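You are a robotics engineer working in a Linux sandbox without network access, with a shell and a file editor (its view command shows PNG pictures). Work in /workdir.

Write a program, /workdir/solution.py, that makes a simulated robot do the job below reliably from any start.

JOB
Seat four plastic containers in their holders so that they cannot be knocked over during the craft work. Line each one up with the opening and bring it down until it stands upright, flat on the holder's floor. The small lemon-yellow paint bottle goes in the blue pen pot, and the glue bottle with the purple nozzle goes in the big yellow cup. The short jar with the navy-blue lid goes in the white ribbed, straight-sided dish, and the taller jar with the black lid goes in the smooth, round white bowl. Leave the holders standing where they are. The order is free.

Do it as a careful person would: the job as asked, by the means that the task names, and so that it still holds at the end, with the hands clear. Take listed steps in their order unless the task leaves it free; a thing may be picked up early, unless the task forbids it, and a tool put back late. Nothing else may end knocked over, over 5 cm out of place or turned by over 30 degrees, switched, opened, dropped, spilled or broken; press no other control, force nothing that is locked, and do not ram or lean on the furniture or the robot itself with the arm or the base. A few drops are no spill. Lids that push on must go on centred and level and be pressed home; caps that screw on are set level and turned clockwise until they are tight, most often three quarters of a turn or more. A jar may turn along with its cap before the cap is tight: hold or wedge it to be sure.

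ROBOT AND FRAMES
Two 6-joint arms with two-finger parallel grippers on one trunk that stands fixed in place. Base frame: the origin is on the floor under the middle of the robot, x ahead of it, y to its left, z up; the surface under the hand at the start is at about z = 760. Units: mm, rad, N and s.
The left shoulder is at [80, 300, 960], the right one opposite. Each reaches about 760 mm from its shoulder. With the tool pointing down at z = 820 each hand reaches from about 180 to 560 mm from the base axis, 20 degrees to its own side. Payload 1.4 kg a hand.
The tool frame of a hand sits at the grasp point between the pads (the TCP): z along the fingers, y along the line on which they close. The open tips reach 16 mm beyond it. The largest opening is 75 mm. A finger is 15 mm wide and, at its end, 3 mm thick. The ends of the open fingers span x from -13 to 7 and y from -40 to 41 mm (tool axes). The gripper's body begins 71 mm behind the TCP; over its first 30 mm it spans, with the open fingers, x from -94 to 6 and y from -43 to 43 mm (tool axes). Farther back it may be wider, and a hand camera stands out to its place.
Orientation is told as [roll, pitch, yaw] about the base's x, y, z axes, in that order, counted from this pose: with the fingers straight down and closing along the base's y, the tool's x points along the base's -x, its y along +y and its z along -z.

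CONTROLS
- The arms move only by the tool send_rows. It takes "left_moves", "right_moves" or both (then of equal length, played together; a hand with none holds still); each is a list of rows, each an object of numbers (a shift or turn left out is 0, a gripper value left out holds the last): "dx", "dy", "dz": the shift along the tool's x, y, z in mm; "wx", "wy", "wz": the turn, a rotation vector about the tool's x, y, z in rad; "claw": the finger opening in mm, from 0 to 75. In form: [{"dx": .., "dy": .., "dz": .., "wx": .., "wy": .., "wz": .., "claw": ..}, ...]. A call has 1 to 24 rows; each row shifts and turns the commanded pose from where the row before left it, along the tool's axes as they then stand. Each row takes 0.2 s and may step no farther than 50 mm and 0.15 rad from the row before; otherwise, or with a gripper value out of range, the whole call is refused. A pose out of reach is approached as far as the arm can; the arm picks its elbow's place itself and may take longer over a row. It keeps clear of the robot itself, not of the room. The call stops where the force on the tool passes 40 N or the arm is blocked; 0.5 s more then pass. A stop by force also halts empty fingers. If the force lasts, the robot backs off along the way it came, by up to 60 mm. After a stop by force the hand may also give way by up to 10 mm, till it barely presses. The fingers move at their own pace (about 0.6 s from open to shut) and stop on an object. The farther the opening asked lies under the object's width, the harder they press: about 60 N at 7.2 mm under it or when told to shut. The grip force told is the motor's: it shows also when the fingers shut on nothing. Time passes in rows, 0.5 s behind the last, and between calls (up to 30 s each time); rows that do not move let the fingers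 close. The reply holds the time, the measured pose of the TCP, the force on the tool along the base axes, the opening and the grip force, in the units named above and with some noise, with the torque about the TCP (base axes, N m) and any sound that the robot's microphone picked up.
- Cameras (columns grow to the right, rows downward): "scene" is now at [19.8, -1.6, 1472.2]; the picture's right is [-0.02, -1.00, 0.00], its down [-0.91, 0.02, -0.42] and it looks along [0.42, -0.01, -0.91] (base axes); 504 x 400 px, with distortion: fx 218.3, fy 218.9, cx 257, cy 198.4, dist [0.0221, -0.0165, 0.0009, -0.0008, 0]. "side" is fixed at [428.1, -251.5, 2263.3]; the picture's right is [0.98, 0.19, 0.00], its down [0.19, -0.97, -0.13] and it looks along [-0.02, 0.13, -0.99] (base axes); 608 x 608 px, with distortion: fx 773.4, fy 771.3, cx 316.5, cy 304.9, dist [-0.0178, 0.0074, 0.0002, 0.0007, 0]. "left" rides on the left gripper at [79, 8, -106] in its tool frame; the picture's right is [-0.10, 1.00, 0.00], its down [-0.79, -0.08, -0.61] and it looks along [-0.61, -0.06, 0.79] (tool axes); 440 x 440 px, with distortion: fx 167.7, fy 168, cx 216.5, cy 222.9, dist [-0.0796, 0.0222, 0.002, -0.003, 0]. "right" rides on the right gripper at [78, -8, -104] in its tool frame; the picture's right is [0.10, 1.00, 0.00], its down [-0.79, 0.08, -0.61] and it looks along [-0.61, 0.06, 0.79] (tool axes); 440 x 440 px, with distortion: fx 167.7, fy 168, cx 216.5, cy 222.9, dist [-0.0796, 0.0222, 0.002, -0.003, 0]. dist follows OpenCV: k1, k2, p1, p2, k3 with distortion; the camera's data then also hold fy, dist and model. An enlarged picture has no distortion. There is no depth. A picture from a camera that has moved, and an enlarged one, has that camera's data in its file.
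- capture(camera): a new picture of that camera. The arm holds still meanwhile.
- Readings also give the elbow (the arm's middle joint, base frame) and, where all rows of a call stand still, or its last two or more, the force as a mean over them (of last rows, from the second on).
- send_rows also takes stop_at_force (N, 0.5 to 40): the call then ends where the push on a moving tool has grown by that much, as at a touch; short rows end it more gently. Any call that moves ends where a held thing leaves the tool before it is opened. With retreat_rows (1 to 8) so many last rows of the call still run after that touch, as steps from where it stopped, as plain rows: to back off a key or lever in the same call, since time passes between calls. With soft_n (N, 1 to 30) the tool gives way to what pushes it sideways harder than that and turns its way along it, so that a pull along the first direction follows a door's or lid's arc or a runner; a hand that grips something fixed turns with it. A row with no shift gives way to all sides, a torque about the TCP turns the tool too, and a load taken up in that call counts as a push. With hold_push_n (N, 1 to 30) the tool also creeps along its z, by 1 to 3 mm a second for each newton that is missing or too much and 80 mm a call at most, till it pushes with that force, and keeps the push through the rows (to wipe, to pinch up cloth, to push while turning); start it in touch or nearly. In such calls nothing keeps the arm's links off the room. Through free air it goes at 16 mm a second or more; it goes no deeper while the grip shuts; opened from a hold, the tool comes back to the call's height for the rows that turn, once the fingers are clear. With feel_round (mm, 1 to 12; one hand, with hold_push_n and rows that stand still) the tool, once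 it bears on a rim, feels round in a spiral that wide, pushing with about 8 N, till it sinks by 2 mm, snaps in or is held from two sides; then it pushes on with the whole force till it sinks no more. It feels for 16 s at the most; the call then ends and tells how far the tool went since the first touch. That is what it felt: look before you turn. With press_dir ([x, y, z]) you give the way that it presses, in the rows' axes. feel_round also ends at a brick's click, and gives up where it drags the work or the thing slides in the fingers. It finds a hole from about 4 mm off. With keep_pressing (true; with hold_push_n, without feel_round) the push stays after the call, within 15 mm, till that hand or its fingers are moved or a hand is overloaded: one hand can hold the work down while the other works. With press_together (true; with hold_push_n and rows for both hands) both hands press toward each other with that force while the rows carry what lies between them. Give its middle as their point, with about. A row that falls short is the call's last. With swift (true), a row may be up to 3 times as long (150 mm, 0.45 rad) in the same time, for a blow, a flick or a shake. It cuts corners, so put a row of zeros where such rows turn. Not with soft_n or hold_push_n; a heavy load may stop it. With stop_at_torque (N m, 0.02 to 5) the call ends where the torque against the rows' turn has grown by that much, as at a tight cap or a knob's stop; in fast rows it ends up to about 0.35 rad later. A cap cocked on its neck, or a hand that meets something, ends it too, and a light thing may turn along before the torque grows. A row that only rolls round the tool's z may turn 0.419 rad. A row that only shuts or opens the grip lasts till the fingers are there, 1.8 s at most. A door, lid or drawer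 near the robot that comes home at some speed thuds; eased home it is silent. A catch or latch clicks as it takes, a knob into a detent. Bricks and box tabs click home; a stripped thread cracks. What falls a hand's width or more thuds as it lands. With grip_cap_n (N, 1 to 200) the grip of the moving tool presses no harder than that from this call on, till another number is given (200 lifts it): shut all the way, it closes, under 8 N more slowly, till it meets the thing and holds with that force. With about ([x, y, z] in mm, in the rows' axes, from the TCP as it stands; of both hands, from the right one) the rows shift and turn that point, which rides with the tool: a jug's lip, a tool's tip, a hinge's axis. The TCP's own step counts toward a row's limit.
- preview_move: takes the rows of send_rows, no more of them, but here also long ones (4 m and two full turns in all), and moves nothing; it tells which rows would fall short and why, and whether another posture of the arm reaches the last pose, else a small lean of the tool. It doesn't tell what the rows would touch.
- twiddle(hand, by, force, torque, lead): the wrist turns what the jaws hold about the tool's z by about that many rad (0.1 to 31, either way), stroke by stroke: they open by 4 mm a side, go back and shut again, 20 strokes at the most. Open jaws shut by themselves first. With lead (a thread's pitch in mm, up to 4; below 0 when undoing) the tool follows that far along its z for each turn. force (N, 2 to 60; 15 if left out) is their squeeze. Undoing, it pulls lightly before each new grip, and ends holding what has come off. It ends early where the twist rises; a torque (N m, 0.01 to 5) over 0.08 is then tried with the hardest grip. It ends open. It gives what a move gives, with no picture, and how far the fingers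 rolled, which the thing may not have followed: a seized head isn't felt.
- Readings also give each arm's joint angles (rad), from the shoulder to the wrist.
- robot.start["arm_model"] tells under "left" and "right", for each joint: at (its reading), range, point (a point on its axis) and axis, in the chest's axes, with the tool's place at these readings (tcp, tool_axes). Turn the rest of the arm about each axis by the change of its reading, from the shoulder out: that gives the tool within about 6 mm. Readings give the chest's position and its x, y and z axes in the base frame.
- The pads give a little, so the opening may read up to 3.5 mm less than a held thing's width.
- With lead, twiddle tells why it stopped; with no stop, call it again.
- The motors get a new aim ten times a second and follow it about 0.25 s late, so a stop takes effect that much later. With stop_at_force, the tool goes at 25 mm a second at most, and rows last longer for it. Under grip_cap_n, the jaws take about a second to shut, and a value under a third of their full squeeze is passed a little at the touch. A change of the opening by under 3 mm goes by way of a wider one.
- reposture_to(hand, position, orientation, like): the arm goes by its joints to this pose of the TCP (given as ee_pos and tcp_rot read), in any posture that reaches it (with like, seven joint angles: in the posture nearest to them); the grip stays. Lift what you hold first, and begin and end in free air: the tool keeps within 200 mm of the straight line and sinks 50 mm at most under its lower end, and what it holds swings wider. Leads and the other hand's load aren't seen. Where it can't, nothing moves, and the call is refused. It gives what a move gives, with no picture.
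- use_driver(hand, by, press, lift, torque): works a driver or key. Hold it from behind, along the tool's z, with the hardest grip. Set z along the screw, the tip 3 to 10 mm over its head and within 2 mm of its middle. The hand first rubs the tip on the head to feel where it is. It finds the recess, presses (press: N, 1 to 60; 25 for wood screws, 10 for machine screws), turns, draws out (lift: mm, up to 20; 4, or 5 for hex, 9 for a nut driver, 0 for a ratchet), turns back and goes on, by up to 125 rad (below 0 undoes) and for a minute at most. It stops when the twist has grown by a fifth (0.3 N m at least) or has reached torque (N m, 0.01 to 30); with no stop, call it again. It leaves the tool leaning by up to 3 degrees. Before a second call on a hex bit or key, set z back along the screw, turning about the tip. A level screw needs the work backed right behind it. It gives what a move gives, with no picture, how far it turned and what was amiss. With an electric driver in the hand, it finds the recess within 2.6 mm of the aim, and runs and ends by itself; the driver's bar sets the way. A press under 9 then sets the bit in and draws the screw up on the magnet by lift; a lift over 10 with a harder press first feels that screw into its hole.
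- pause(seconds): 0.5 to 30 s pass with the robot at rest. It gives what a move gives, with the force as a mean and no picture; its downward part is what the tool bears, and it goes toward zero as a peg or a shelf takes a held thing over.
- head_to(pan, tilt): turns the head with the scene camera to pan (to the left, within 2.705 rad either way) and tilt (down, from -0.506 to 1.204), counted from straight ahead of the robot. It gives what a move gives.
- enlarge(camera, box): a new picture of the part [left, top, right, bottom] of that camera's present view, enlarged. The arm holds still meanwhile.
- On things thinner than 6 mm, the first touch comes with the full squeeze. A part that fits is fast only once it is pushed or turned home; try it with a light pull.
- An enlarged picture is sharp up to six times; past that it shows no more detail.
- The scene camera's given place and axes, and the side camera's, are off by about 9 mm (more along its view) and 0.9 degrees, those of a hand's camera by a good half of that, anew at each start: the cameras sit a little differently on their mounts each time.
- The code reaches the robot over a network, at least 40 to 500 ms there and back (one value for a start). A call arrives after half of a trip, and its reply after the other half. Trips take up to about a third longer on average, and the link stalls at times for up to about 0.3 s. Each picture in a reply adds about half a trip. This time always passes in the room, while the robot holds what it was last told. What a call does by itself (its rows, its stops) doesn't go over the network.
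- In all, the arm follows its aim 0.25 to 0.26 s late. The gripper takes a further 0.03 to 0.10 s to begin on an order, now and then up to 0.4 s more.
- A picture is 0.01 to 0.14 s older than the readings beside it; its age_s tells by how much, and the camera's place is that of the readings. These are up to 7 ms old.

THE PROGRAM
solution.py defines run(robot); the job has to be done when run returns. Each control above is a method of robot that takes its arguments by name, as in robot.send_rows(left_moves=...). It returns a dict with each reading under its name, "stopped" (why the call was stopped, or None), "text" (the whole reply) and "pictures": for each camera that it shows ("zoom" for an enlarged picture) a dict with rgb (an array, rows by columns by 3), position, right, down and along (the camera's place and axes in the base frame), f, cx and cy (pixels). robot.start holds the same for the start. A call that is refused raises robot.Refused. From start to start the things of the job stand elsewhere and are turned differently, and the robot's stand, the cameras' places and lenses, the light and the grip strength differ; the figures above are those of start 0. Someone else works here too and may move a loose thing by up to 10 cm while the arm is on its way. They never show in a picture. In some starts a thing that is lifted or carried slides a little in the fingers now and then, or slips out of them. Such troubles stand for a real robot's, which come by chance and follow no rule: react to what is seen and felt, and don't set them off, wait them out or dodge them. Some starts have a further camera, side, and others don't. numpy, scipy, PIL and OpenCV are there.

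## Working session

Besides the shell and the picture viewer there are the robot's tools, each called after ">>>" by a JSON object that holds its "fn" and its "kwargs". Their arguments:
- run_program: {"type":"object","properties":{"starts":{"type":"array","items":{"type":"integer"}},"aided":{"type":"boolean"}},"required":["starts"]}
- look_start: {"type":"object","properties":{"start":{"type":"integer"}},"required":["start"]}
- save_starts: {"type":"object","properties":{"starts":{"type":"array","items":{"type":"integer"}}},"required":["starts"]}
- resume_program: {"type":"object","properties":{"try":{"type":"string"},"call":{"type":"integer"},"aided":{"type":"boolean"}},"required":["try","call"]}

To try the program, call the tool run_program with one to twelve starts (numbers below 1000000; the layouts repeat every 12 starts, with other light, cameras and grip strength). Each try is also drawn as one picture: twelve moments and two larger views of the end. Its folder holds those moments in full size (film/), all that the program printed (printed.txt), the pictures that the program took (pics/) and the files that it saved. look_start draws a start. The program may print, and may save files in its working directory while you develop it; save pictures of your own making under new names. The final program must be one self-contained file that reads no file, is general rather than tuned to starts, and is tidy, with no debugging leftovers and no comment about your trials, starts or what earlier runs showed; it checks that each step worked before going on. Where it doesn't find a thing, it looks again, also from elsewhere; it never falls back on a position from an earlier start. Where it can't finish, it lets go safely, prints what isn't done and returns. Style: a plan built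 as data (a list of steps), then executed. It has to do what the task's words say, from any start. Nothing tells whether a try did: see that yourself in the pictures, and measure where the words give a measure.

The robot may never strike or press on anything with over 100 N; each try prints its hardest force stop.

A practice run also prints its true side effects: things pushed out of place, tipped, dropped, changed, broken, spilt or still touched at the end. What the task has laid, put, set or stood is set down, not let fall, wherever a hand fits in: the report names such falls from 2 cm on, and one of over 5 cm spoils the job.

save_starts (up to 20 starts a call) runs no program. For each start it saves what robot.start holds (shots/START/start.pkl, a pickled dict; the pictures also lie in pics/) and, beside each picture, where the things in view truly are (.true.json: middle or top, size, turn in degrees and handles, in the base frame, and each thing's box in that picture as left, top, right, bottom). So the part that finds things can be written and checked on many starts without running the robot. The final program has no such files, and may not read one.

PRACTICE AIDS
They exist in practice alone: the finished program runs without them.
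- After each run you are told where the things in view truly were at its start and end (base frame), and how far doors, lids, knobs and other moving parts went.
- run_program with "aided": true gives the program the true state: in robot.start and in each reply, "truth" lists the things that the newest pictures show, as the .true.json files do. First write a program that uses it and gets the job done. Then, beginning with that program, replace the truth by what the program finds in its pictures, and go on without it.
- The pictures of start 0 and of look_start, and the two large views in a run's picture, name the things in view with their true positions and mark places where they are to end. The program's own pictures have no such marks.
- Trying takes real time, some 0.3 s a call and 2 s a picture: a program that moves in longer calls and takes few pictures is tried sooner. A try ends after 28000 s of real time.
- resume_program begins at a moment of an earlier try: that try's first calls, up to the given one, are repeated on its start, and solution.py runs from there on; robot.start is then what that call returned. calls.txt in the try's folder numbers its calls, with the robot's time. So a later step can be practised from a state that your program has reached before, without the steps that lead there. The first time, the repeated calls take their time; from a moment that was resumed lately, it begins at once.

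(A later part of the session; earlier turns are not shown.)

View /workdir/v/side.png

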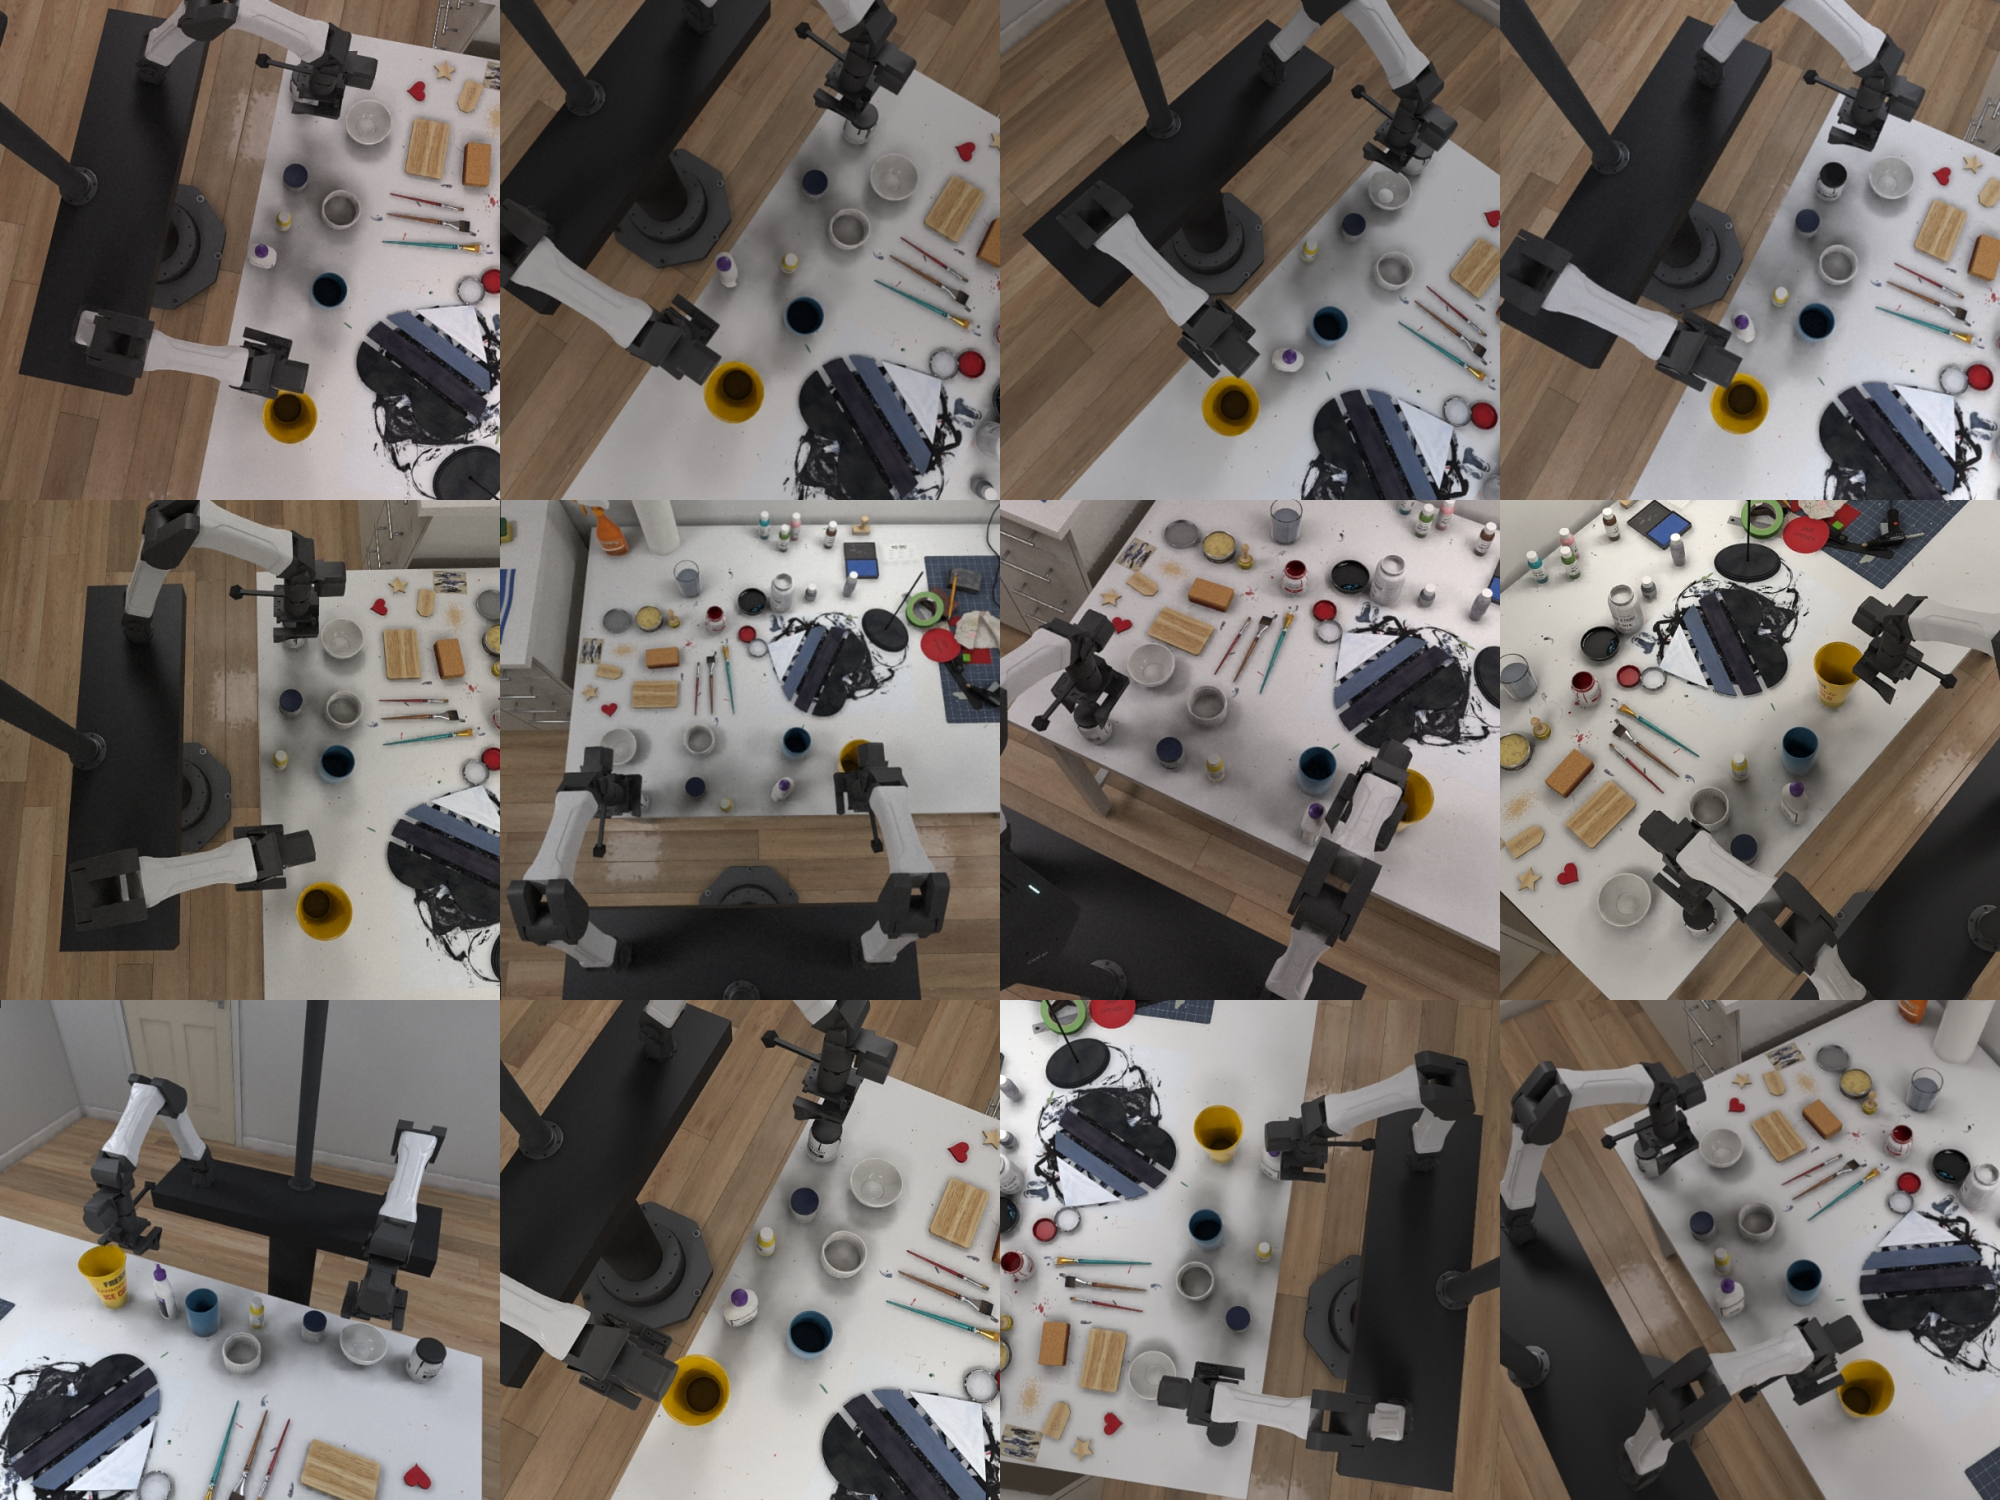

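View /workdir/v/scene.png

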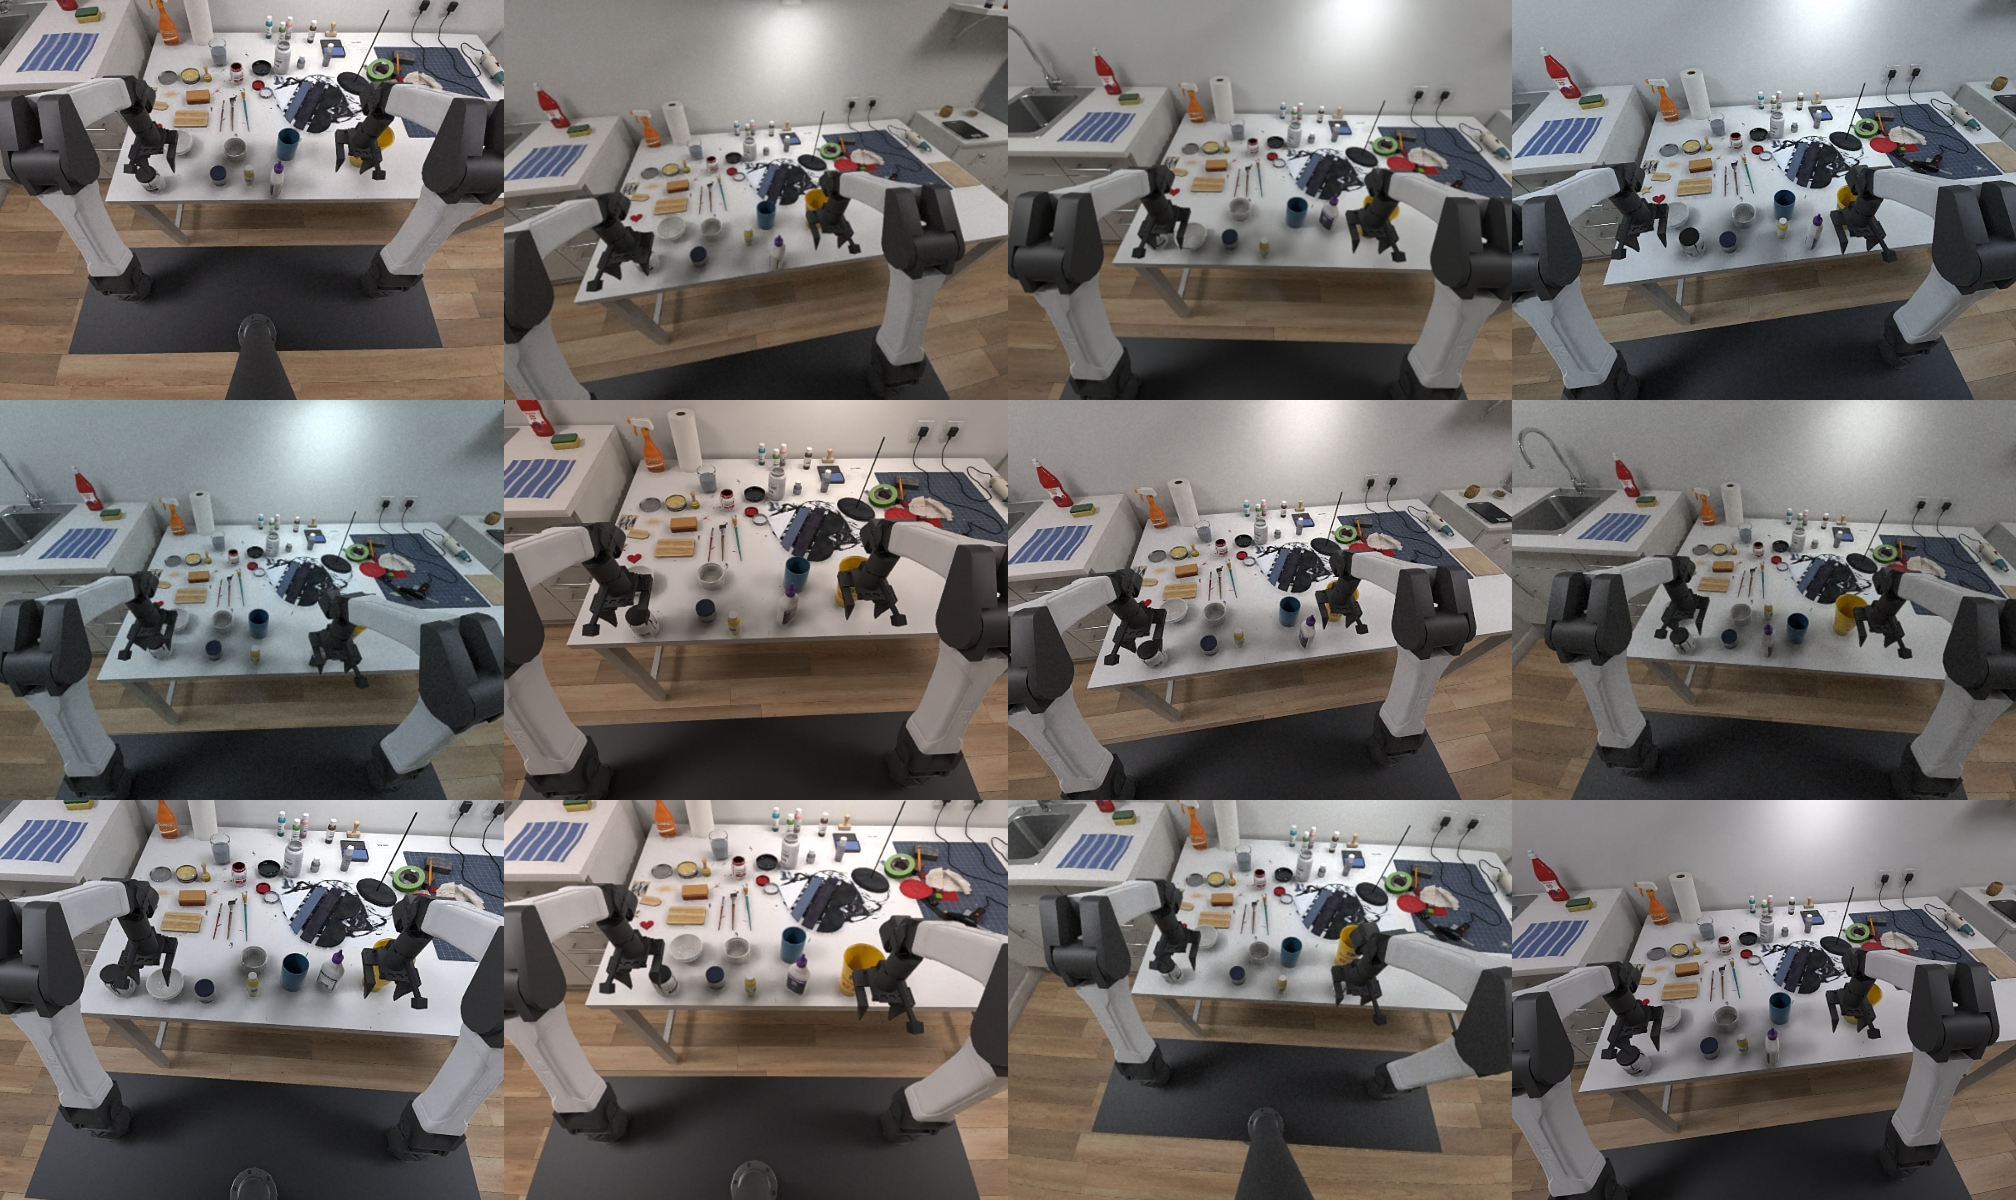

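```bash
cd /workdir; mkdir -p dev; cat > solution.py <<'E'
import numpy as np, pickle, time
from scipy.spatial.transform import Rotation as Rot
R0=np.diag([-1.,1,-1])
def run(robot):
    log=[]
    def rec(tag,r):
        log.append((tag,r)); print(tag, r.get('clock'), r.get('left_ee_pos'),r.get('left_tcp_rot'),r.get('left_contact_force'), r.get('right_ee_pos'),r['stopped'],{k:v['rgb'].shape for k,v in r['pictures'].items()}, round(time.time()-t0,1)); return r
    t0=time.time()
    s=robot.start
    print([m for m in dir(robot) if not m.startswith('_')])
    r=rec('up',robot.send_rows(left_moves=[{'dz':-40}]*4,right_moves=[{'dz':-40}]*4))
    print(r['text']); print(list(r))
    for i in range(3): r=rec('still',robot.send_rows(left_moves=[{}],right_moves=[{}]))
    r=rec('out',robot.send_rows(left_moves=[{'dx':25,'dy':30,'wz':-0.1}]*8,right_moves=[{'dx':25,'dy':-30,'wz':0.1}]*8))
    for i in range(4): r=rec('small',robot.send_rows(left_moves=[{'dz':-1}]))
    r=rec('head',robot.head_to(pan=0,tilt=0.95)); print(r['text'])
    r=rec('cap',robot.capture(camera='scene')); print(r['text']); print(list(r))
    p=r['pictures']['scene']
    T={t['name']:t for t in r['truth']}
    for n in ['paint bottle','pen pot','glue bottle','yellow cup','blue paint jar','mixing dish','black paint jar','bead bowl']:
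        d=np.array(T[n]['centre'])-p['position']; u=p['cx']+p['f']*d@p['right']/(d@p['along']); v=p['cy']+p['f']*d@p['down']/(d@p['along'])
        r=rec(n,robot.enlarge(camera='scene',box=[int(u-35),int(v-35),int(u+35),int(v+35)]))
    print(r['text']); print({k:v for k,v in r['pictures']['zoom'].items() if k!='rgb'})
    r=rec('wide',robot.enlarge(camera='scene',box=[80,140,430,280]))
    r=rec('half',robot.enlarge(camera='scene',box=[80,140,260,280]))
    r=rec('hand',robot.enlarge(camera='left',box=[0,0,440,440]))
    print({k:v for k,v in r['pictures']['zoom'].items() if k!='rgb'})
    r=rec('hand2',robot.enlarge(camera='left',box=[110,110,330,330]))
    print(robot.preview_move(left_moves=[{'dx':-500}])['text'])
    pickle.dump(log,open('log.pkl','wb'))
E
```

```text
(no output)
```

>>> {"fn": "run_program", "kwargs": {"starts": [2], "aided": true}}

```text
start 2: the program ran to its end; ended at 14 s after 24 calls; force stops 0; side effects: none; picture: runs/002_start2/film.png
truly, at the start (base frame, mm): paint bottle middle [531.0, -54.0, 806.0], turned -102.0 degrees; pen pot middle [618.0, -137.0, 809.0], turned 177.0 degrees; blue paint jar middle [480.0, 130.0, 788.0], turned -90.0 degrees; mixing dish middle [600.0, 87.0, 783.0], turned -127.0 degrees; glue bottle middle [427.0, -143.0, 847.0], turned 141.0 degrees; yellow cup middle [581.0, -336.0, 835.0], turned -60.0 degrees; black paint jar middle [491.0, 310.0, 804.0], turned -88.0 degrees; bead bowl middle [622.0, 241.0, 785.0], turned -76.0 degrees; black paint lid middle [491.0, 310.0, 845.0], turned -88.0 degrees; blue paint lid middle [480.0, 130.0, 813.0], turned -90.0 degrees; bottle cap middle [531.0, -54.0, 848.0], turned -102.0 degrees; small wooden heart middle [729.0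, 410.0, 763.0], turned -80.0 degrees; pine plaque middle [780.0, 270.0, 766.0], turned -90.0 degrees; wooden star middle [793.0, 476.0, 763.0], turned -70.0 degrees
truly, at the end (base frame, mm): paint bottle middle [531.0, -54.0, 806.0], turned -102.0 degrees; pen pot middle [618.0, -137.0, 809.0], turned 177.0 degrees; blue paint jar middle [480.0, 130.0, 788.0], turned -90.0 degrees; mixing dish middle [600.0, 87.0, 783.0], turned -127.0 degrees; glue bottle middle [427.0, -143.0, 847.0], turned 141.0 degrees; yellow cup middle [581.0, -336.0, 835.0], turned -60.0 degrees; black paint jar middle [491.0, 310.0, 804.0], turned -88.0 degrees; bead bowl middle [622.0, 241.0, 785.0], turned -76.0 degrees; black paint lid middle [491.0, 310.0, 845.0], turned -88.0 degrees
None {} 11.2
head 11.1 [134.8, 453.3, 1009.5] [0.002, -0.004, 0.792] [-0.6, 0.3, -1.6] [131.5, -456.1, 1005.6] None {} 12.3
clock: 11.1
left_ee_pos: [134.8, 453.3, 1009.5]
left_tcp_rot: [0.002, -0.004, 0.792]
left_contact_force: [-0.6, 0.3, -1.6]
left_moment: [0.09, -0.01, -0.05]
left_opening: 75.0
left_grasp_force: 0.1
left_joint angles: [-1.051, -0.223, 0.0, 1.906, 1.456, 1.571, -0.258]
left_elbow: [41.0, 266.9, 1217.0]
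right_ee_pos: [131.5, -456.1, 1005.6]
right_tcp_rot: [0.0, 0.002, -0.799]
right_contact_force: [1.7, 0.1, 1.5]
right_moment: [-0.01, 0.04, 0.01]
right_opening: 75.0
right_grasp_force: 0.1
right_joint angles: [-1.072, -0.216, 0.0, 1.916, 1.443, 1.571, -0.272]
right_elbow: [42.9, -267.9, 1217.9]
chest position: [-0.0, -0.1, 960.0]
chest axes: [[1.0, 0.0, 0.0], [0.0, 1.0, 0.0], [0.0, 0.0, 1.0]]
head pan, tilt: [0.0, 0.949]
cap None None None None None None {'scene': (400, 504, 3)} 13.2
taken
['stopped', 'text', 'taken', 'truth', 'pictures']
paint bottle None None None None None None {'zoom': (396, 504, 3)} 14.2
pen pot None None None None None None {'zoom': (396, 504, 3)} 15.0
glue bottle None None None None None None {'zoom': (396, 504, 3)} 16.0
yellow cup None None None None None None {'zoom': (396, 504, 3)} 16.9
blue paint jar None None None None None None {'zoom': (396, 504, 3)} 17.8
mixing dish None None None None None None {'zoom': (396, 504, 3)} 18.7
black paint jar None None None None None None {'zoom': (396, 504, 3)} 19.4
bead bowl None None None None None None {'zoom': (396, 504, 3)} 20.2
5.67 times; it has an f, cx and cy of its own
{'position': array([  34.2,    0. , 1485.9]), 'right': array([-3.e-04, -1.e+00,  0.e+00]), 'down': array([-8.134e-01,  3.000e-04, -5.816e-01]), 'along': array([ 5.816e-01, -2.000e-04, -8.134e-01]), 'f': 1236.3, 'cx': 579.4, 'cy': 295.9, 'age_s': 0.04}
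wide None None None None None None {'zoom': (396, 504, 3)} 21.0
half None None None None None None {'zoom': (396, 504, 3)} 21.8
hand None None None None None None {'zoom': (440, 440, 3)} 22.7
{'position': array([  72.6,  400.9, 1115.5]), 'right': array([-6.405e-01,  7.679e-01,  5.000e-04]), 'down': array([0.6048, 0.504 , 0.6167]), 'along': array([ 0.4734,  0.3953, -0.7872]), 'f': 155.8, 'cx': 213.6, 'cy': 224.6, 'age_s': 0.043}
hand2 None None None None None None {'zoom': (440, 440, 3)} 23.7
left hand would fall short: row 1 (row 1: joint 4 at its end (1 is at the shoulder); short by 331.0 mm and 0.0 rad; no clear posture reaches the last pose from here)
```

```bash
cd /workdir; ls runs/002_start2 runs/002_start2/pics; head -40 runs/002_start2/printed.txt | cut -c1-400; cat runs/002_start2/calls.txt | cut -c1-100; python3 -c "
import pickle,numpy as np,cv2
L=pickle.load(open('runs/002_start2/log.pkl','rb'))
ims=[r['pictures']['zoom']['rgb'] for t,r in L if 'zoom' in r['pictures']]
for t,r in L:
  if 'zoom' in r['pictures']: p=r['pictures']['zoom']; print(t,p['f'],p['cx'],p['cy'])
def g(ims,n): return np.vstack([np.hstack(ims[i:i+n]) for i in range(0,len(ims),n)])
cv2.imwrite('v/a.png',g(ims[:9],3)[...,::-1])
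"
```

```text
runs/002_start2:
calls.txt
film
film.png
log.pkl
pics
printed.txt
solution.py

runs/002_start2/pics:
000_left.json
000_left.png
000_right.json
000_right.png
000_scene.json
000_scene.png
000_side.json
000_side.png
012_scene.json
012_scene.png
013_zoom.json
013_zoom.png
014_zoom.json
014_zoom.png
015_zoom.json
015_zoom.png
016_zoom.json
016_zoom.png
017_zoom.json
017_zoom.png
018_zoom.json
018_zoom.png
019_zoom.json
019_zoom.png
020_zoom.json
020_zoom.png
021_zoom.json
021_zoom.png
022_zoom.json
022_zoom.png
023_zoom.json
023_zoom.png
024_zoom.json
024_zoom.png
['Refused', 'start']
up 1.4 [395.6, 299.9, 1008.1] [0.007, 0.004, -0.01] [-3.1, 0.0, -3.2] [395.9, -301.6, 1007.0] None {} 1.6
clock: 1.4
left_ee_pos: [395.6, 299.9, 1008.1]
left_tcp_rot: [0.007, 0.004, -0.01]
left_contact_force: [-3.1, 0.0, -3.2]
left_moment: [0.01, -0.01, 0.0]
left_opening: 75.0
left_grasp_force: 0.1
left_joint angles: [0.005, 0.443, 0.0, 1.169, 1.532, 1.578, -0.005]
left_elbow: [193.1, 298.9, 1199.1]
left hand out of reach, approached as far as the arm can: row 4 (row 4: joint 4 at its end (1 is at the shoulder); short by 36.0 mm and 0.0 rad)
right_ee_pos: [395.9, -301.6, 1007.0]
right_tcp_rot: [0.007, 0.006, 0.0]
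right_contact_force: [-3.2, 0.0, -1.8]
right_moment: [-0.01, -0.05, -0.01]
right_opening: 75.0
right_grasp_force: 0.1
right_joint angles: [-0.007, 0.443, 0.0, 1.173, 1.529, 1.564, -0.007]
right_elbow: [193.0, -301.0, 1198.0]
right hand out of reach, approached as far as the arm can: row 4 (row 4: joint 4 at its end (1 is at the shoulder); short by 37.0 mm and 0.0 rad)
left joints allow a turn about the tool's z of: [2.094, -2.094]
right joints allow a turn about the tool's z of: [2.094, -2.094]
chest position: [-0.0, -0.1, 960.0]
chest axes: [[1.0, 0.0, 0.0], [0.0, 1.0, 0.0], [0.0, 0.0, 1.0]]
head pan, tilt: [-0.171, 0.808]
['stopped', 'text', 'clock', 'left_ee_pos', 'left_tcp_rot', 'left_contact_force', 'left_moment', 'left_opening', 'left_grasp_force', 'left_joint angles', 'left_elbow', 'left hand out of reach, approached as far as the arm can', 'right_ee_pos', 'right_tcp_rot', 'right_contact_force', 'right_moment', 'right_opening', 'right_grasp_force', 'right_joint angles', 'right_elbow', 'right hand out of reach,
still 2.3 [395.7, 299.9, 1008.2] [0.007, 0.002, -0.01] [-2.6, 0.6, -2.5] [396.0, -301.7, 1007.0] None {} 2.2
still 3.1 [395.8, 299.9, 1008.2] [0.007, 0.002, -0.01] [-2.1, -0.5, -1.5] [396.0, -301.7, 1007.1] None {} 3.3
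still 4.0 [395.8, 299.9, 1008.3] [0.007, 0.002, -0.01] [-2.1, -0.2, -1.8] [396.1, -301.7, 1007.1] None {} 4.3
out 6.2 [135.8, 455.5, 1007.2] [0.005, -0.011, 0.793] [2.0, 2.9, -0.4] [132.2, -457.1, 1006.4] None {} 7.3
small 7.2 [135.4, 454.7, 1007.5] [0.002, -0.01, 0.794] [1.9, 2.6, 1.7] [131.6, -456.2, 1005.7] None {} 8.3
small 8.1 [134.6, 454.1, 1007.7] [0.002, -0.007, 0.794] [0.2, -1.7, -2.7] [131.6, -456.2, 1005.7] None {} 9.1
small 8.9 [134.6, 453.2, 1008.1] [0.002, -0.004, 0.792] [-0.2, -0.4, -2.0] [131.6, -456.1, 1005.7] None {} 9.9
small 9.8 [134.8, 453.3, 1009.4] [0.002, -0.004, 0.792] [-0.8, -0.6, -1.0] [131.6, -456.1, 1005.6] None {} 11.2
head 11.1 [134.8, 453.3, 1009.5] [0.002, -0.004, 0.792] [-0.6, 0.3, -1.6] [131.5, -456.1, 1005.6] None {} 12.3
clock: 11.1
left_ee_pos: [134.8, 453.3, 1009.5]
left_tcp_rot: [0.002, -0.004, 0.792]
left_contact_force: [-0.6, 0.3, -1.6]
1 1.4 s send_rows
2 2.3 s send_rows
3 3.1 s send_rows
4 4.0 s send_rows
5 6.2 s send_rows
6 7.2 s send_rows
7 8.1 s send_rows
8 8.9 s send_rows
9 9.8 s send_rows
10 11.1 s head_to
11 11.2 s capture
12 11.4 s enlarge
13 11.6 s enlarge
14 11.8 s enlarge
15 12.1 s enlarge
16 12.3 s enlarge
17 12.5 s enlarge
18 12.7 s enlarge
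19 12.9 s enlarge
20 13.1 s enlarge
21 13.3 s enlarge
22 13.6 s enlarge
23 13.8 s enlarge
24 14.0 s preview_move
paint bottle 1236.3 178.1 211.4
pen pot 1236.3 65.2 312.7
glue bottle 1236.3 19.8 115.2
yellow cup 1236.3 -234.2 295.9
blue paint jar 1236.3 449.7 137.9
mixing dish 1236.3 376.4 273.4
black paint jar 1237.8 720.6 160.6
bead bowl 1236.3 579.4 295.9
wide 316.3 254.3 181.2
half 615.9 495.3 165.4
hand 155.8 213.6 224.6
hand2 314.9 210.6 227.3
```

View /workdir/v/a.png

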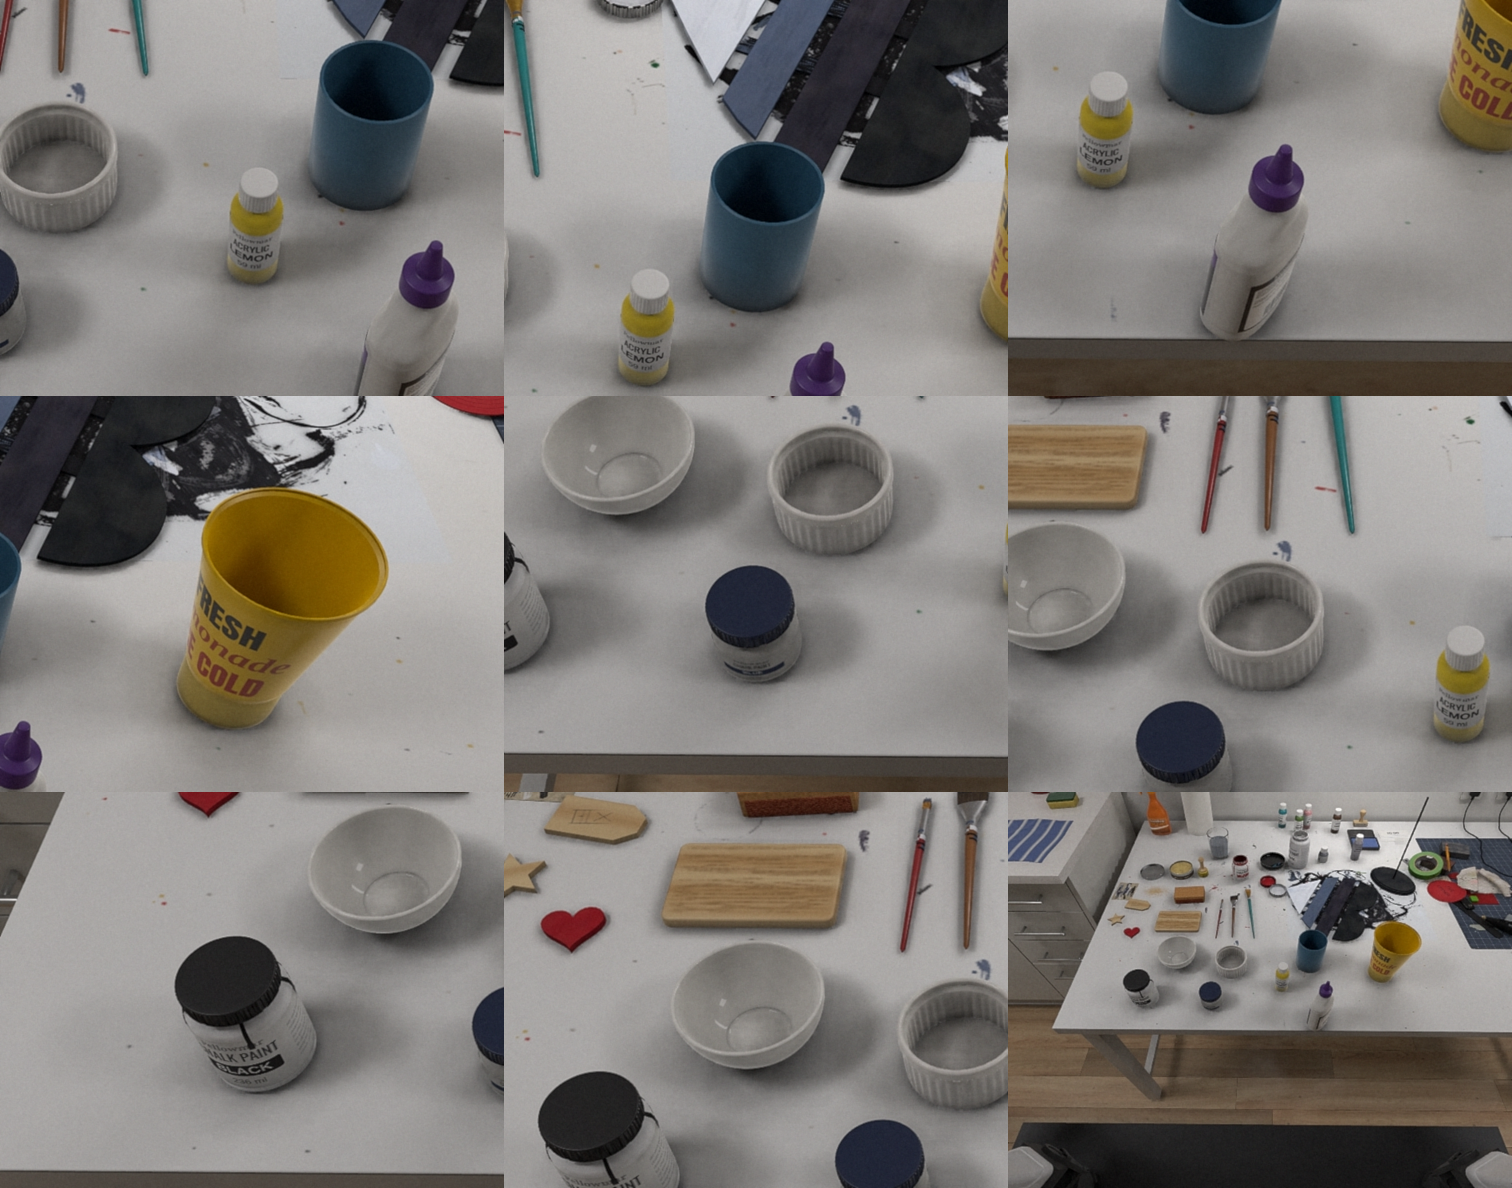

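```bash
cd /workdir; cat > dev/kin0.py <<'E'
import pickle,numpy as np
from scipy.spatial.transform import Rotation as Rot
np.set_printoptions(precision=3,suppress=True,linewidth=200)
for s in [0,5]:
  st=pickle.load(open(f'shots/{s}/start.pkl','rb'))
  for h in ['left','right']:
    m=st['arm_model'][h]
    R=np.eye(3);t=np.zeros(3)
    print(s,h)
    for i in range(7):
        a=np.array(m['axis'][i]);p=np.array(m['point'][i])
        if i==2: continue
        print(i,R@p+t,R@a)
        Ri=Rot.from_rotvec(-a*m['at'][i]).as_matrix()
        t=R@(p-Ri@p)+t; R=R@Ri
    print('tcp',R@m['tcp']+t,(R@np.array(m['tool_axes']).T).ravel())
# planar feasibility
L1=264;L2=np.hypot(245,60)
def ok(r,z,t):
    zt=np.array([np.sin(t),-np.cos(t)]);xt=np.array([-np.cos(t),-np.sin(t)])
    w=np.array([r-20,z-960])-240.3*zt-44*xt
    d=np.linalg.norm(w)
    if d>L1+L2-8: return False
    e=np.arctan2(w[1],w[0])-np.arccos((d*d+L2*L2-L1*L1)/(2*d*L2))
    fore=e-np.arctan2(60,245)
    q4=fore-(t-np.pi/2)
    return abs(q4)<1.5
print('min tilt; cols r');print('    ',list(range(300,721,30)))
for z in range(800,1141,20):
    print(z,[next((t for t in range(0,100,1) if ok(r,z,np.radians(t))),-1) for r in range(300,721,30)])
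E
python3 dev/kin0.py; python3 -c "
import pickle,numpy as np,cv2
ims=[]
for s in [0,3,5,9]:
    st=pickle.load(open(f'shots/{s}/start.pkl','rb'))
    ims+= [st['pictures']['left']['rgb'],st['pictures']['right']['rgb']]
def g(ims,n): return np.vstack([np.hstack(ims[i:i+n]) for i in range(0,len(ims),n)])
cv2.imwrite('v/a.png',g(ims,4)[...,::-1])
"
```

```text
0 left
0 [ 60.  300.  -40.9] [ 0.  0. -1.]
1 [ 80.    299.994   0.   ] [-0.  1.  0.]
3 [ 79.996 299.953 263.993] [-0.  1.  0.]
4 [ 19.99  299.991 509.035] [-0.  1.  0.]
5 [-19.433 299.978 582.946] [-1. -0. -0.]
6 [ 20.05  264.691 582.917] [-0.  1.  0.]
tcp [ 63.998 133.636 582.949] [ 1. -0.  0.  0. -0. -1.  0.  1. -0.]
0 right
0 [  60.  -300.   -40.9] [0. 0. 1.]
1 [  80.    -299.963    0.   ] [-0.  1.  0.]
3 [  79.978 -299.945  264.039] [-0.  1. -0.]
4 [  20.058 -300.022  509.055] [-0.  1.  0.]
5 [ -19.502 -300.048  583.049] [1. 0. 0.]
6 [  20.048 -264.836  582.999] [-0.  1. -0.]
tcp [  63.966 -133.76   583.042] [ 1.  0. -0.  0. -0.  1.  0. -1. -0.]
5 left
0 [ 60.  300.  -40.9] [ 0.  0. -1.]
1 [ 80.    299.994   0.   ] [-0.  1.  0.]
3 [ 80.005 299.952 264.036] [-0.  1.  0.]
4 [ 20.047 299.989 508.991] [-0.  1.  0.]
5 [-19.469 299.974 582.983] [-1. -0. -0.]
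6 [ 20.027 264.67  583.011] [ 0.  1. -0.]
tcp [ 64.014 133.665 583.046] [ 1. -0. -0.  0.  0. -1.  0.  1.  0.]
5 right
0 [  60.  -300.   -40.9] [0. 0. 1.]
1 [  79.965 -300.003    0.   ] [-0.  1.  0.]
3 [  79.983 -299.921  263.997] [-0.  1. -0.]
4 [  19.949 -300.02   508.987] [-0.  1. -0.]
5 [ -19.528 -299.968  583.047] [ 1.  0. -0.]
6 [  19.953 -264.72   583.09 ] [-0.  1. -0.]
tcp [  63.949 -133.747  583.121] [ 1. -0. -0.  0. -0.  1. -0. -1. -0.]
min tilt; cols r
     [300, 330, 360, 390, 420, 450, 480, 510, 540, 570, 600, 630, 660, 690, 720]
800 [0, 0, 0, 0, 0, 0, 1, 8, 15, 22, 29, 36, 44, 52, 63]
820 [0, 0, 0, 0, 0, 0, 2, 9, 16, 23, 30, 37, 45, 53, 63]
840 [0, 0, 0, 0, 0, 0, 3, 10, 17, 24, 31, 38, 45, 53, 63]
860 [0, 0, 0, 0, 0, 0, 4, 12, 18, 25, 32, 39, 46, 54, 63]
880 [0, 0, 0, 0, 0, 0, 6, 13, 20, 27, 33, 40, 47, 55, 64]
900 [0, 0, 0, 0, 0, 1, 8, 15, 21, 28, 35, 42, 49, 56, 65]
920 [0, 0, 0, 0, 0, 3, 10, 17, 23, 30, 36, 43, 50, 58, 66]
940 [0, 0, 0, 0, 1, 5, 12, 19, 25, 32, 38, 45, 52, 59, 68]
960 [0, 0, 0, 0, 3, 8, 14, 21, 27, 34, 40, 46, 53, 61, 69]
980 [0, 0, 0, 2, 6, 11, 17, 23, 30, 36, 42, 48, 55, 63, 71]
1000 [0, 0, 2, 6, 9, 13, 20, 26, 32, 38, 44, 51, 57, 64, 73]
1020 [2, 4, 6, 9, 12, 16, 23, 29, 35, 41, 47, 53, 59, 67, 75]
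1040 [6, 8, 10, 13, 16, 20, 26, 32, 37, 43, 49, 55, 62, 69, 77]
1060 [10, 12, 14, 16, 19, 23, 29, 35, 40, 46, 52, 58, 64, 71, 80]
1080 [15, 16, 17, 20, 23, 27, 32, 38, 43, 49, 54, 60, 67, 74, 82]
1100 [19, 20, 21, 23, 26, 30, 36, 41, 46, 52, 57, 63, 69, 76, 85]
1120 [23, 24, 25, 27, 30, 34, 39, 44, 49, 55, 60, 66, 72, 79, 88]
1140 [27, 28, 29, 31, 33, 38, 43, 48, 53, 58, 63, 69, 75, 82, 92]
```

View /workdir/v/a.png

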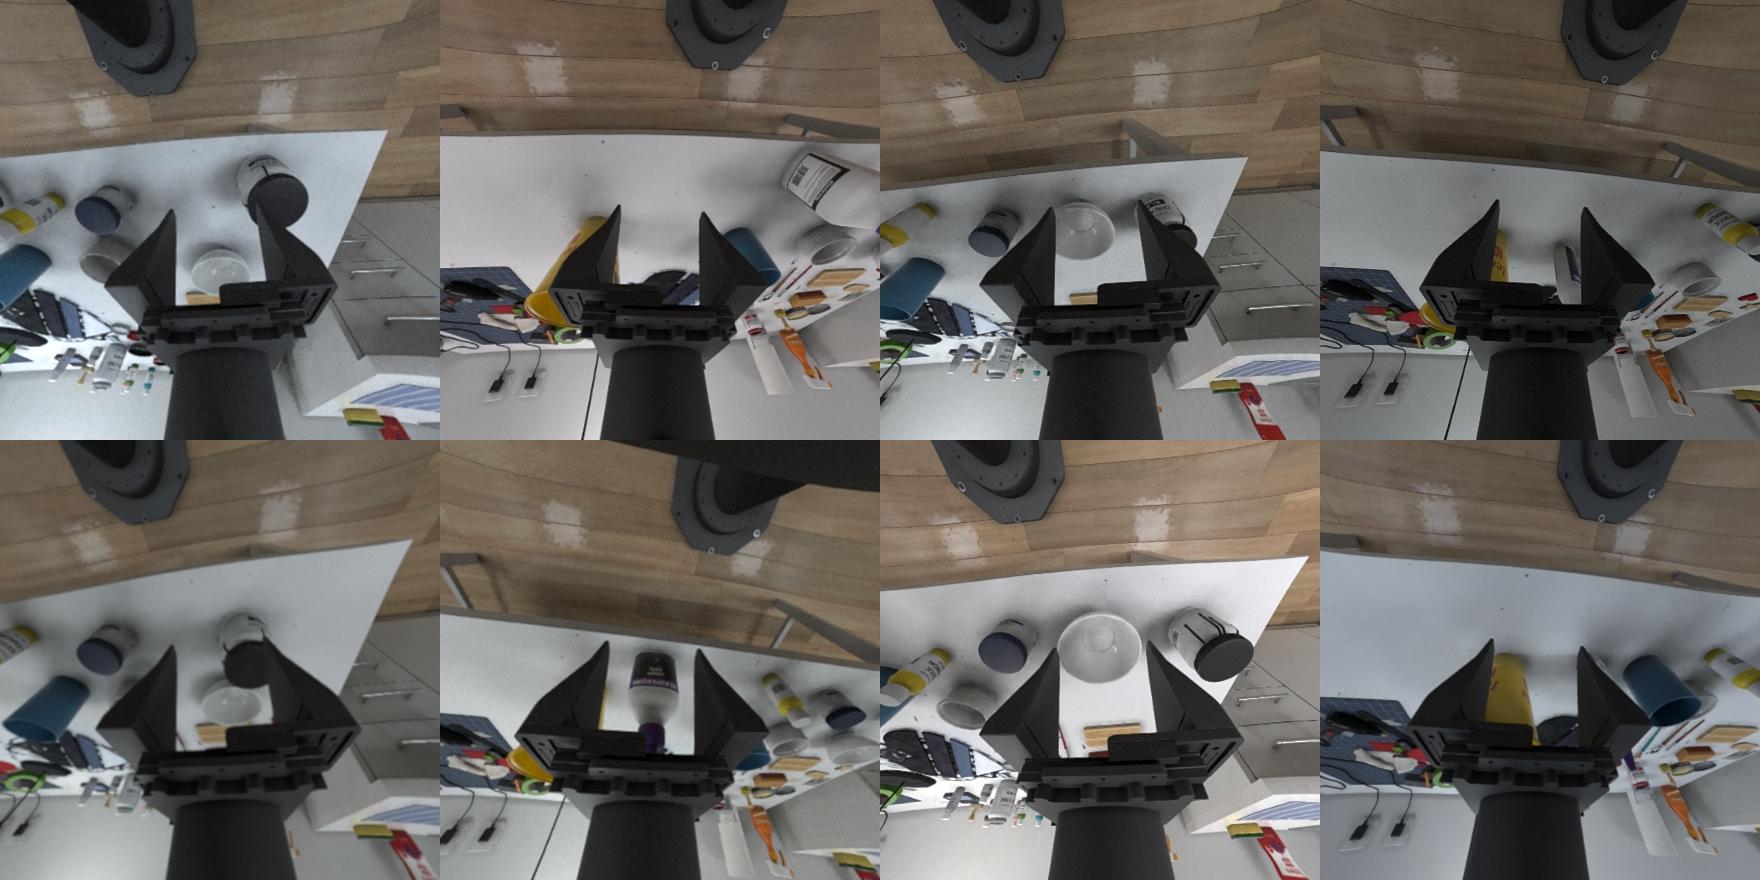

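```bash
cd /workdir; cat > dev/base0.py <<'E'
import numpy as np, pickle, time
from scipy.spatial.transform import Rotation as Rot
R0=np.diag([-1.,1,-1])
SIDE={'left':1,'right':-1}
def rz(a): return Rot.from_rotvec([0,0,a]).as_matrix()
def ori(yaw,tilt): return Rot.from_euler('xyz',[0,-tilt,yaw]).as_matrix()@R0
def az(h,p): return np.arctan2(p[1]-300*SIDE[h],p[0]-60)
class Bot:
    def __init__(s,robot): s.r=robot; s.last=robot.start; s.log=[]; s.truth={}; s.note(robot.start)
    def note(s,r):
        for t in r.get('truth',[]): s.truth[t['name']]=t
    def pose(s,h): return np.array(s.last[h+'_ee_pos']), Rot.from_euler('xyz',s.last[h+'_tcp_rot']).as_matrix()@R0
    def rows(s,h,ways,step=35,turn=0.12):
        p,R=s.pose(h); out=[]; b=np.array([60,300*SIDE[h],0.])
        for q,Q in ways:
            q=np.array(q,float)
            a0,a1=az(h,p),az(h,q); l0=rz(-a0)@(p-b); l1=rz(-a1)@(q-b)
            A=rz(-a0)@R; w=Rot.from_matrix(A.T@rz(-a1)@Q).as_rotvec()
            n=int(max(1,np.ceil(np.hypot(np.linalg.norm(l1-l0),(a1-a0)*max(l0[0],l1[0]))/step),np.ceil((np.linalg.norm(w)+abs(a1-a0))/turn)))
            for k in range(1,n+1):
                t=k/n; Z=rz(a0+(a1-a0)*t); pn=b+Z@(l0+(l1-l0)*t); Rn=Z@A@Rot.from_rotvec(w*t).as_matrix()
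                out.append(dict(zip(['dx','dy','dz','wx','wy','wz'],map(float,[*(R.T@(pn-p)),*Rot.from_matrix(R.T@Rn).as_rotvec()]))))
                p,R=pn,Rn
        return out
    def send(s,h,rows,**k):
        for i in range(0,len(rows),24):
            s.last=s.r.send_rows(**{h+'_moves':rows[i:i+24]},**k); s.note(s.last)
            ex=[l for l in s.last['text'].split('\n') if 'reach' in l]
            if s.last['stopped'] or ex: print('!!',s.last['stopped'],ex)
            if s.last['stopped']: break
        return s.last
    def go(s,h,ways,**k):
        s.send(h,s.rows(h,ways,**k)); p,R=s.pose(h)
        print(h,'to',np.round(ways[-1][0]),'err',np.round(p-ways[-1][0],1),np.round(Rot.from_matrix(R@ways[-1][1].T).as_rotvec(degrees=True),1),s.last[h+'_contact_force'])
    def snap(s,tag,cam,box=None):
        r=s.r.capture(camera=cam) if box is None else s.r.enlarge(camera=cam,box=[int(v) for v in box])
        s.note(r); p=dict(r['pictures'][cam if box is None else 'zoom'])
        s.log.append(dict(tag=tag,cam=cam,box=box,pic=p,state={k:v for k,v in s.last.items() if k not in('pictures','truth')},truth=dict(s.truth))); return p
    def save(s): pickle.dump(s.log,open('log.pkl','wb'))
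def pix(p,X):
    d=np.array(X)-p['position']; return np.array([p['cx']+p['f']*d@p['right']/(d@p['along']), p['cy']+p['f']*d@p['down']/(d@p['along'])])
def park(h): return (np.array([60+250*np.cos(1.1),SIDE[h]*(300+250*np.sin(1.1)),1040]),ori(1.1*SIDE[h],0.5))
E
cat dev/base0.py > solution.py; cat >> solution.py <<'E'
def run(robot):
    b=Bot(robot)
    for h in SIDE:
        b.snap('fingers',h,[130,130,310,310])
        p,R=b.pose(h); b.go(h,[(p+[-10,0,110],R),(p+[-30,0,150],ori(0,0.3)),park(h)])
    robot.head_to(pan=0,tilt=0.95)
    sc=b.snap('scene','scene')
    jobs=[('right','paint bottle'),('right','pen pot'),('right','glue bottle'),('right','yellow cup'),('left','blue paint jar'),('left','mixing dish'),('left','black paint jar'),('left','bead bowl')]
    for h,n in jobs:
        u,v=pix(sc,b.truth[n]['centre']); b.snap(n,'scene',[u-32,v-25,u+32,v+25])
    t=np.radians(40)
    for i,(h,n) in enumerate(jobs):
        T=b.truth[n]; c=np.array(T['centre']); c[2]=T['foot_top_z'][1]
        R=ori(az(h,c),t); hi=c-R[:,2]*50; hi[2]=1020
        b.go(h,[(hi,R)])
        b.snap(n,h,[60,0,380,320])
        for back,up in [(60,30),(0,45)]:
            q=c-R[:,2]*back+[0,0,up]
            g=np.array(b.truth['glue bottle']['centre'][:2])
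            if n!='glue bottle' and min(np.linalg.norm((q-R[:,2]*k)[:2]-g) for k in range(0,260,20))<85: q[2]=max(q[2],965)
            b.go(h,[(q,R)])
            b.snap(n,h,[90,20,350,280])
        b.snap(n+' scene','scene',np.r_[pix(sc,q)-[60,47],pix(sc,q)+[60,47]])
        b.go(h,[(hi,R)])
        if i%4==3:
            for yaw,tt in [(0,0.7),(-1.4*SIDE[h],0.7),(1.4*SIDE[h],0.3)]:
                q=np.array([380,100*SIDE[h],1010.]); b.go(h,[(q,ori(yaw,tt))])
                m=q-b.pose(h)[1][:,2]*80
                b.snap('hand','scene',np.r_[pix(sc,m)-[80,63],pix(sc,m)+[80,63]])
            b.go(h,[park(h)])
    b.save()
E
```

```text
(no output)
```

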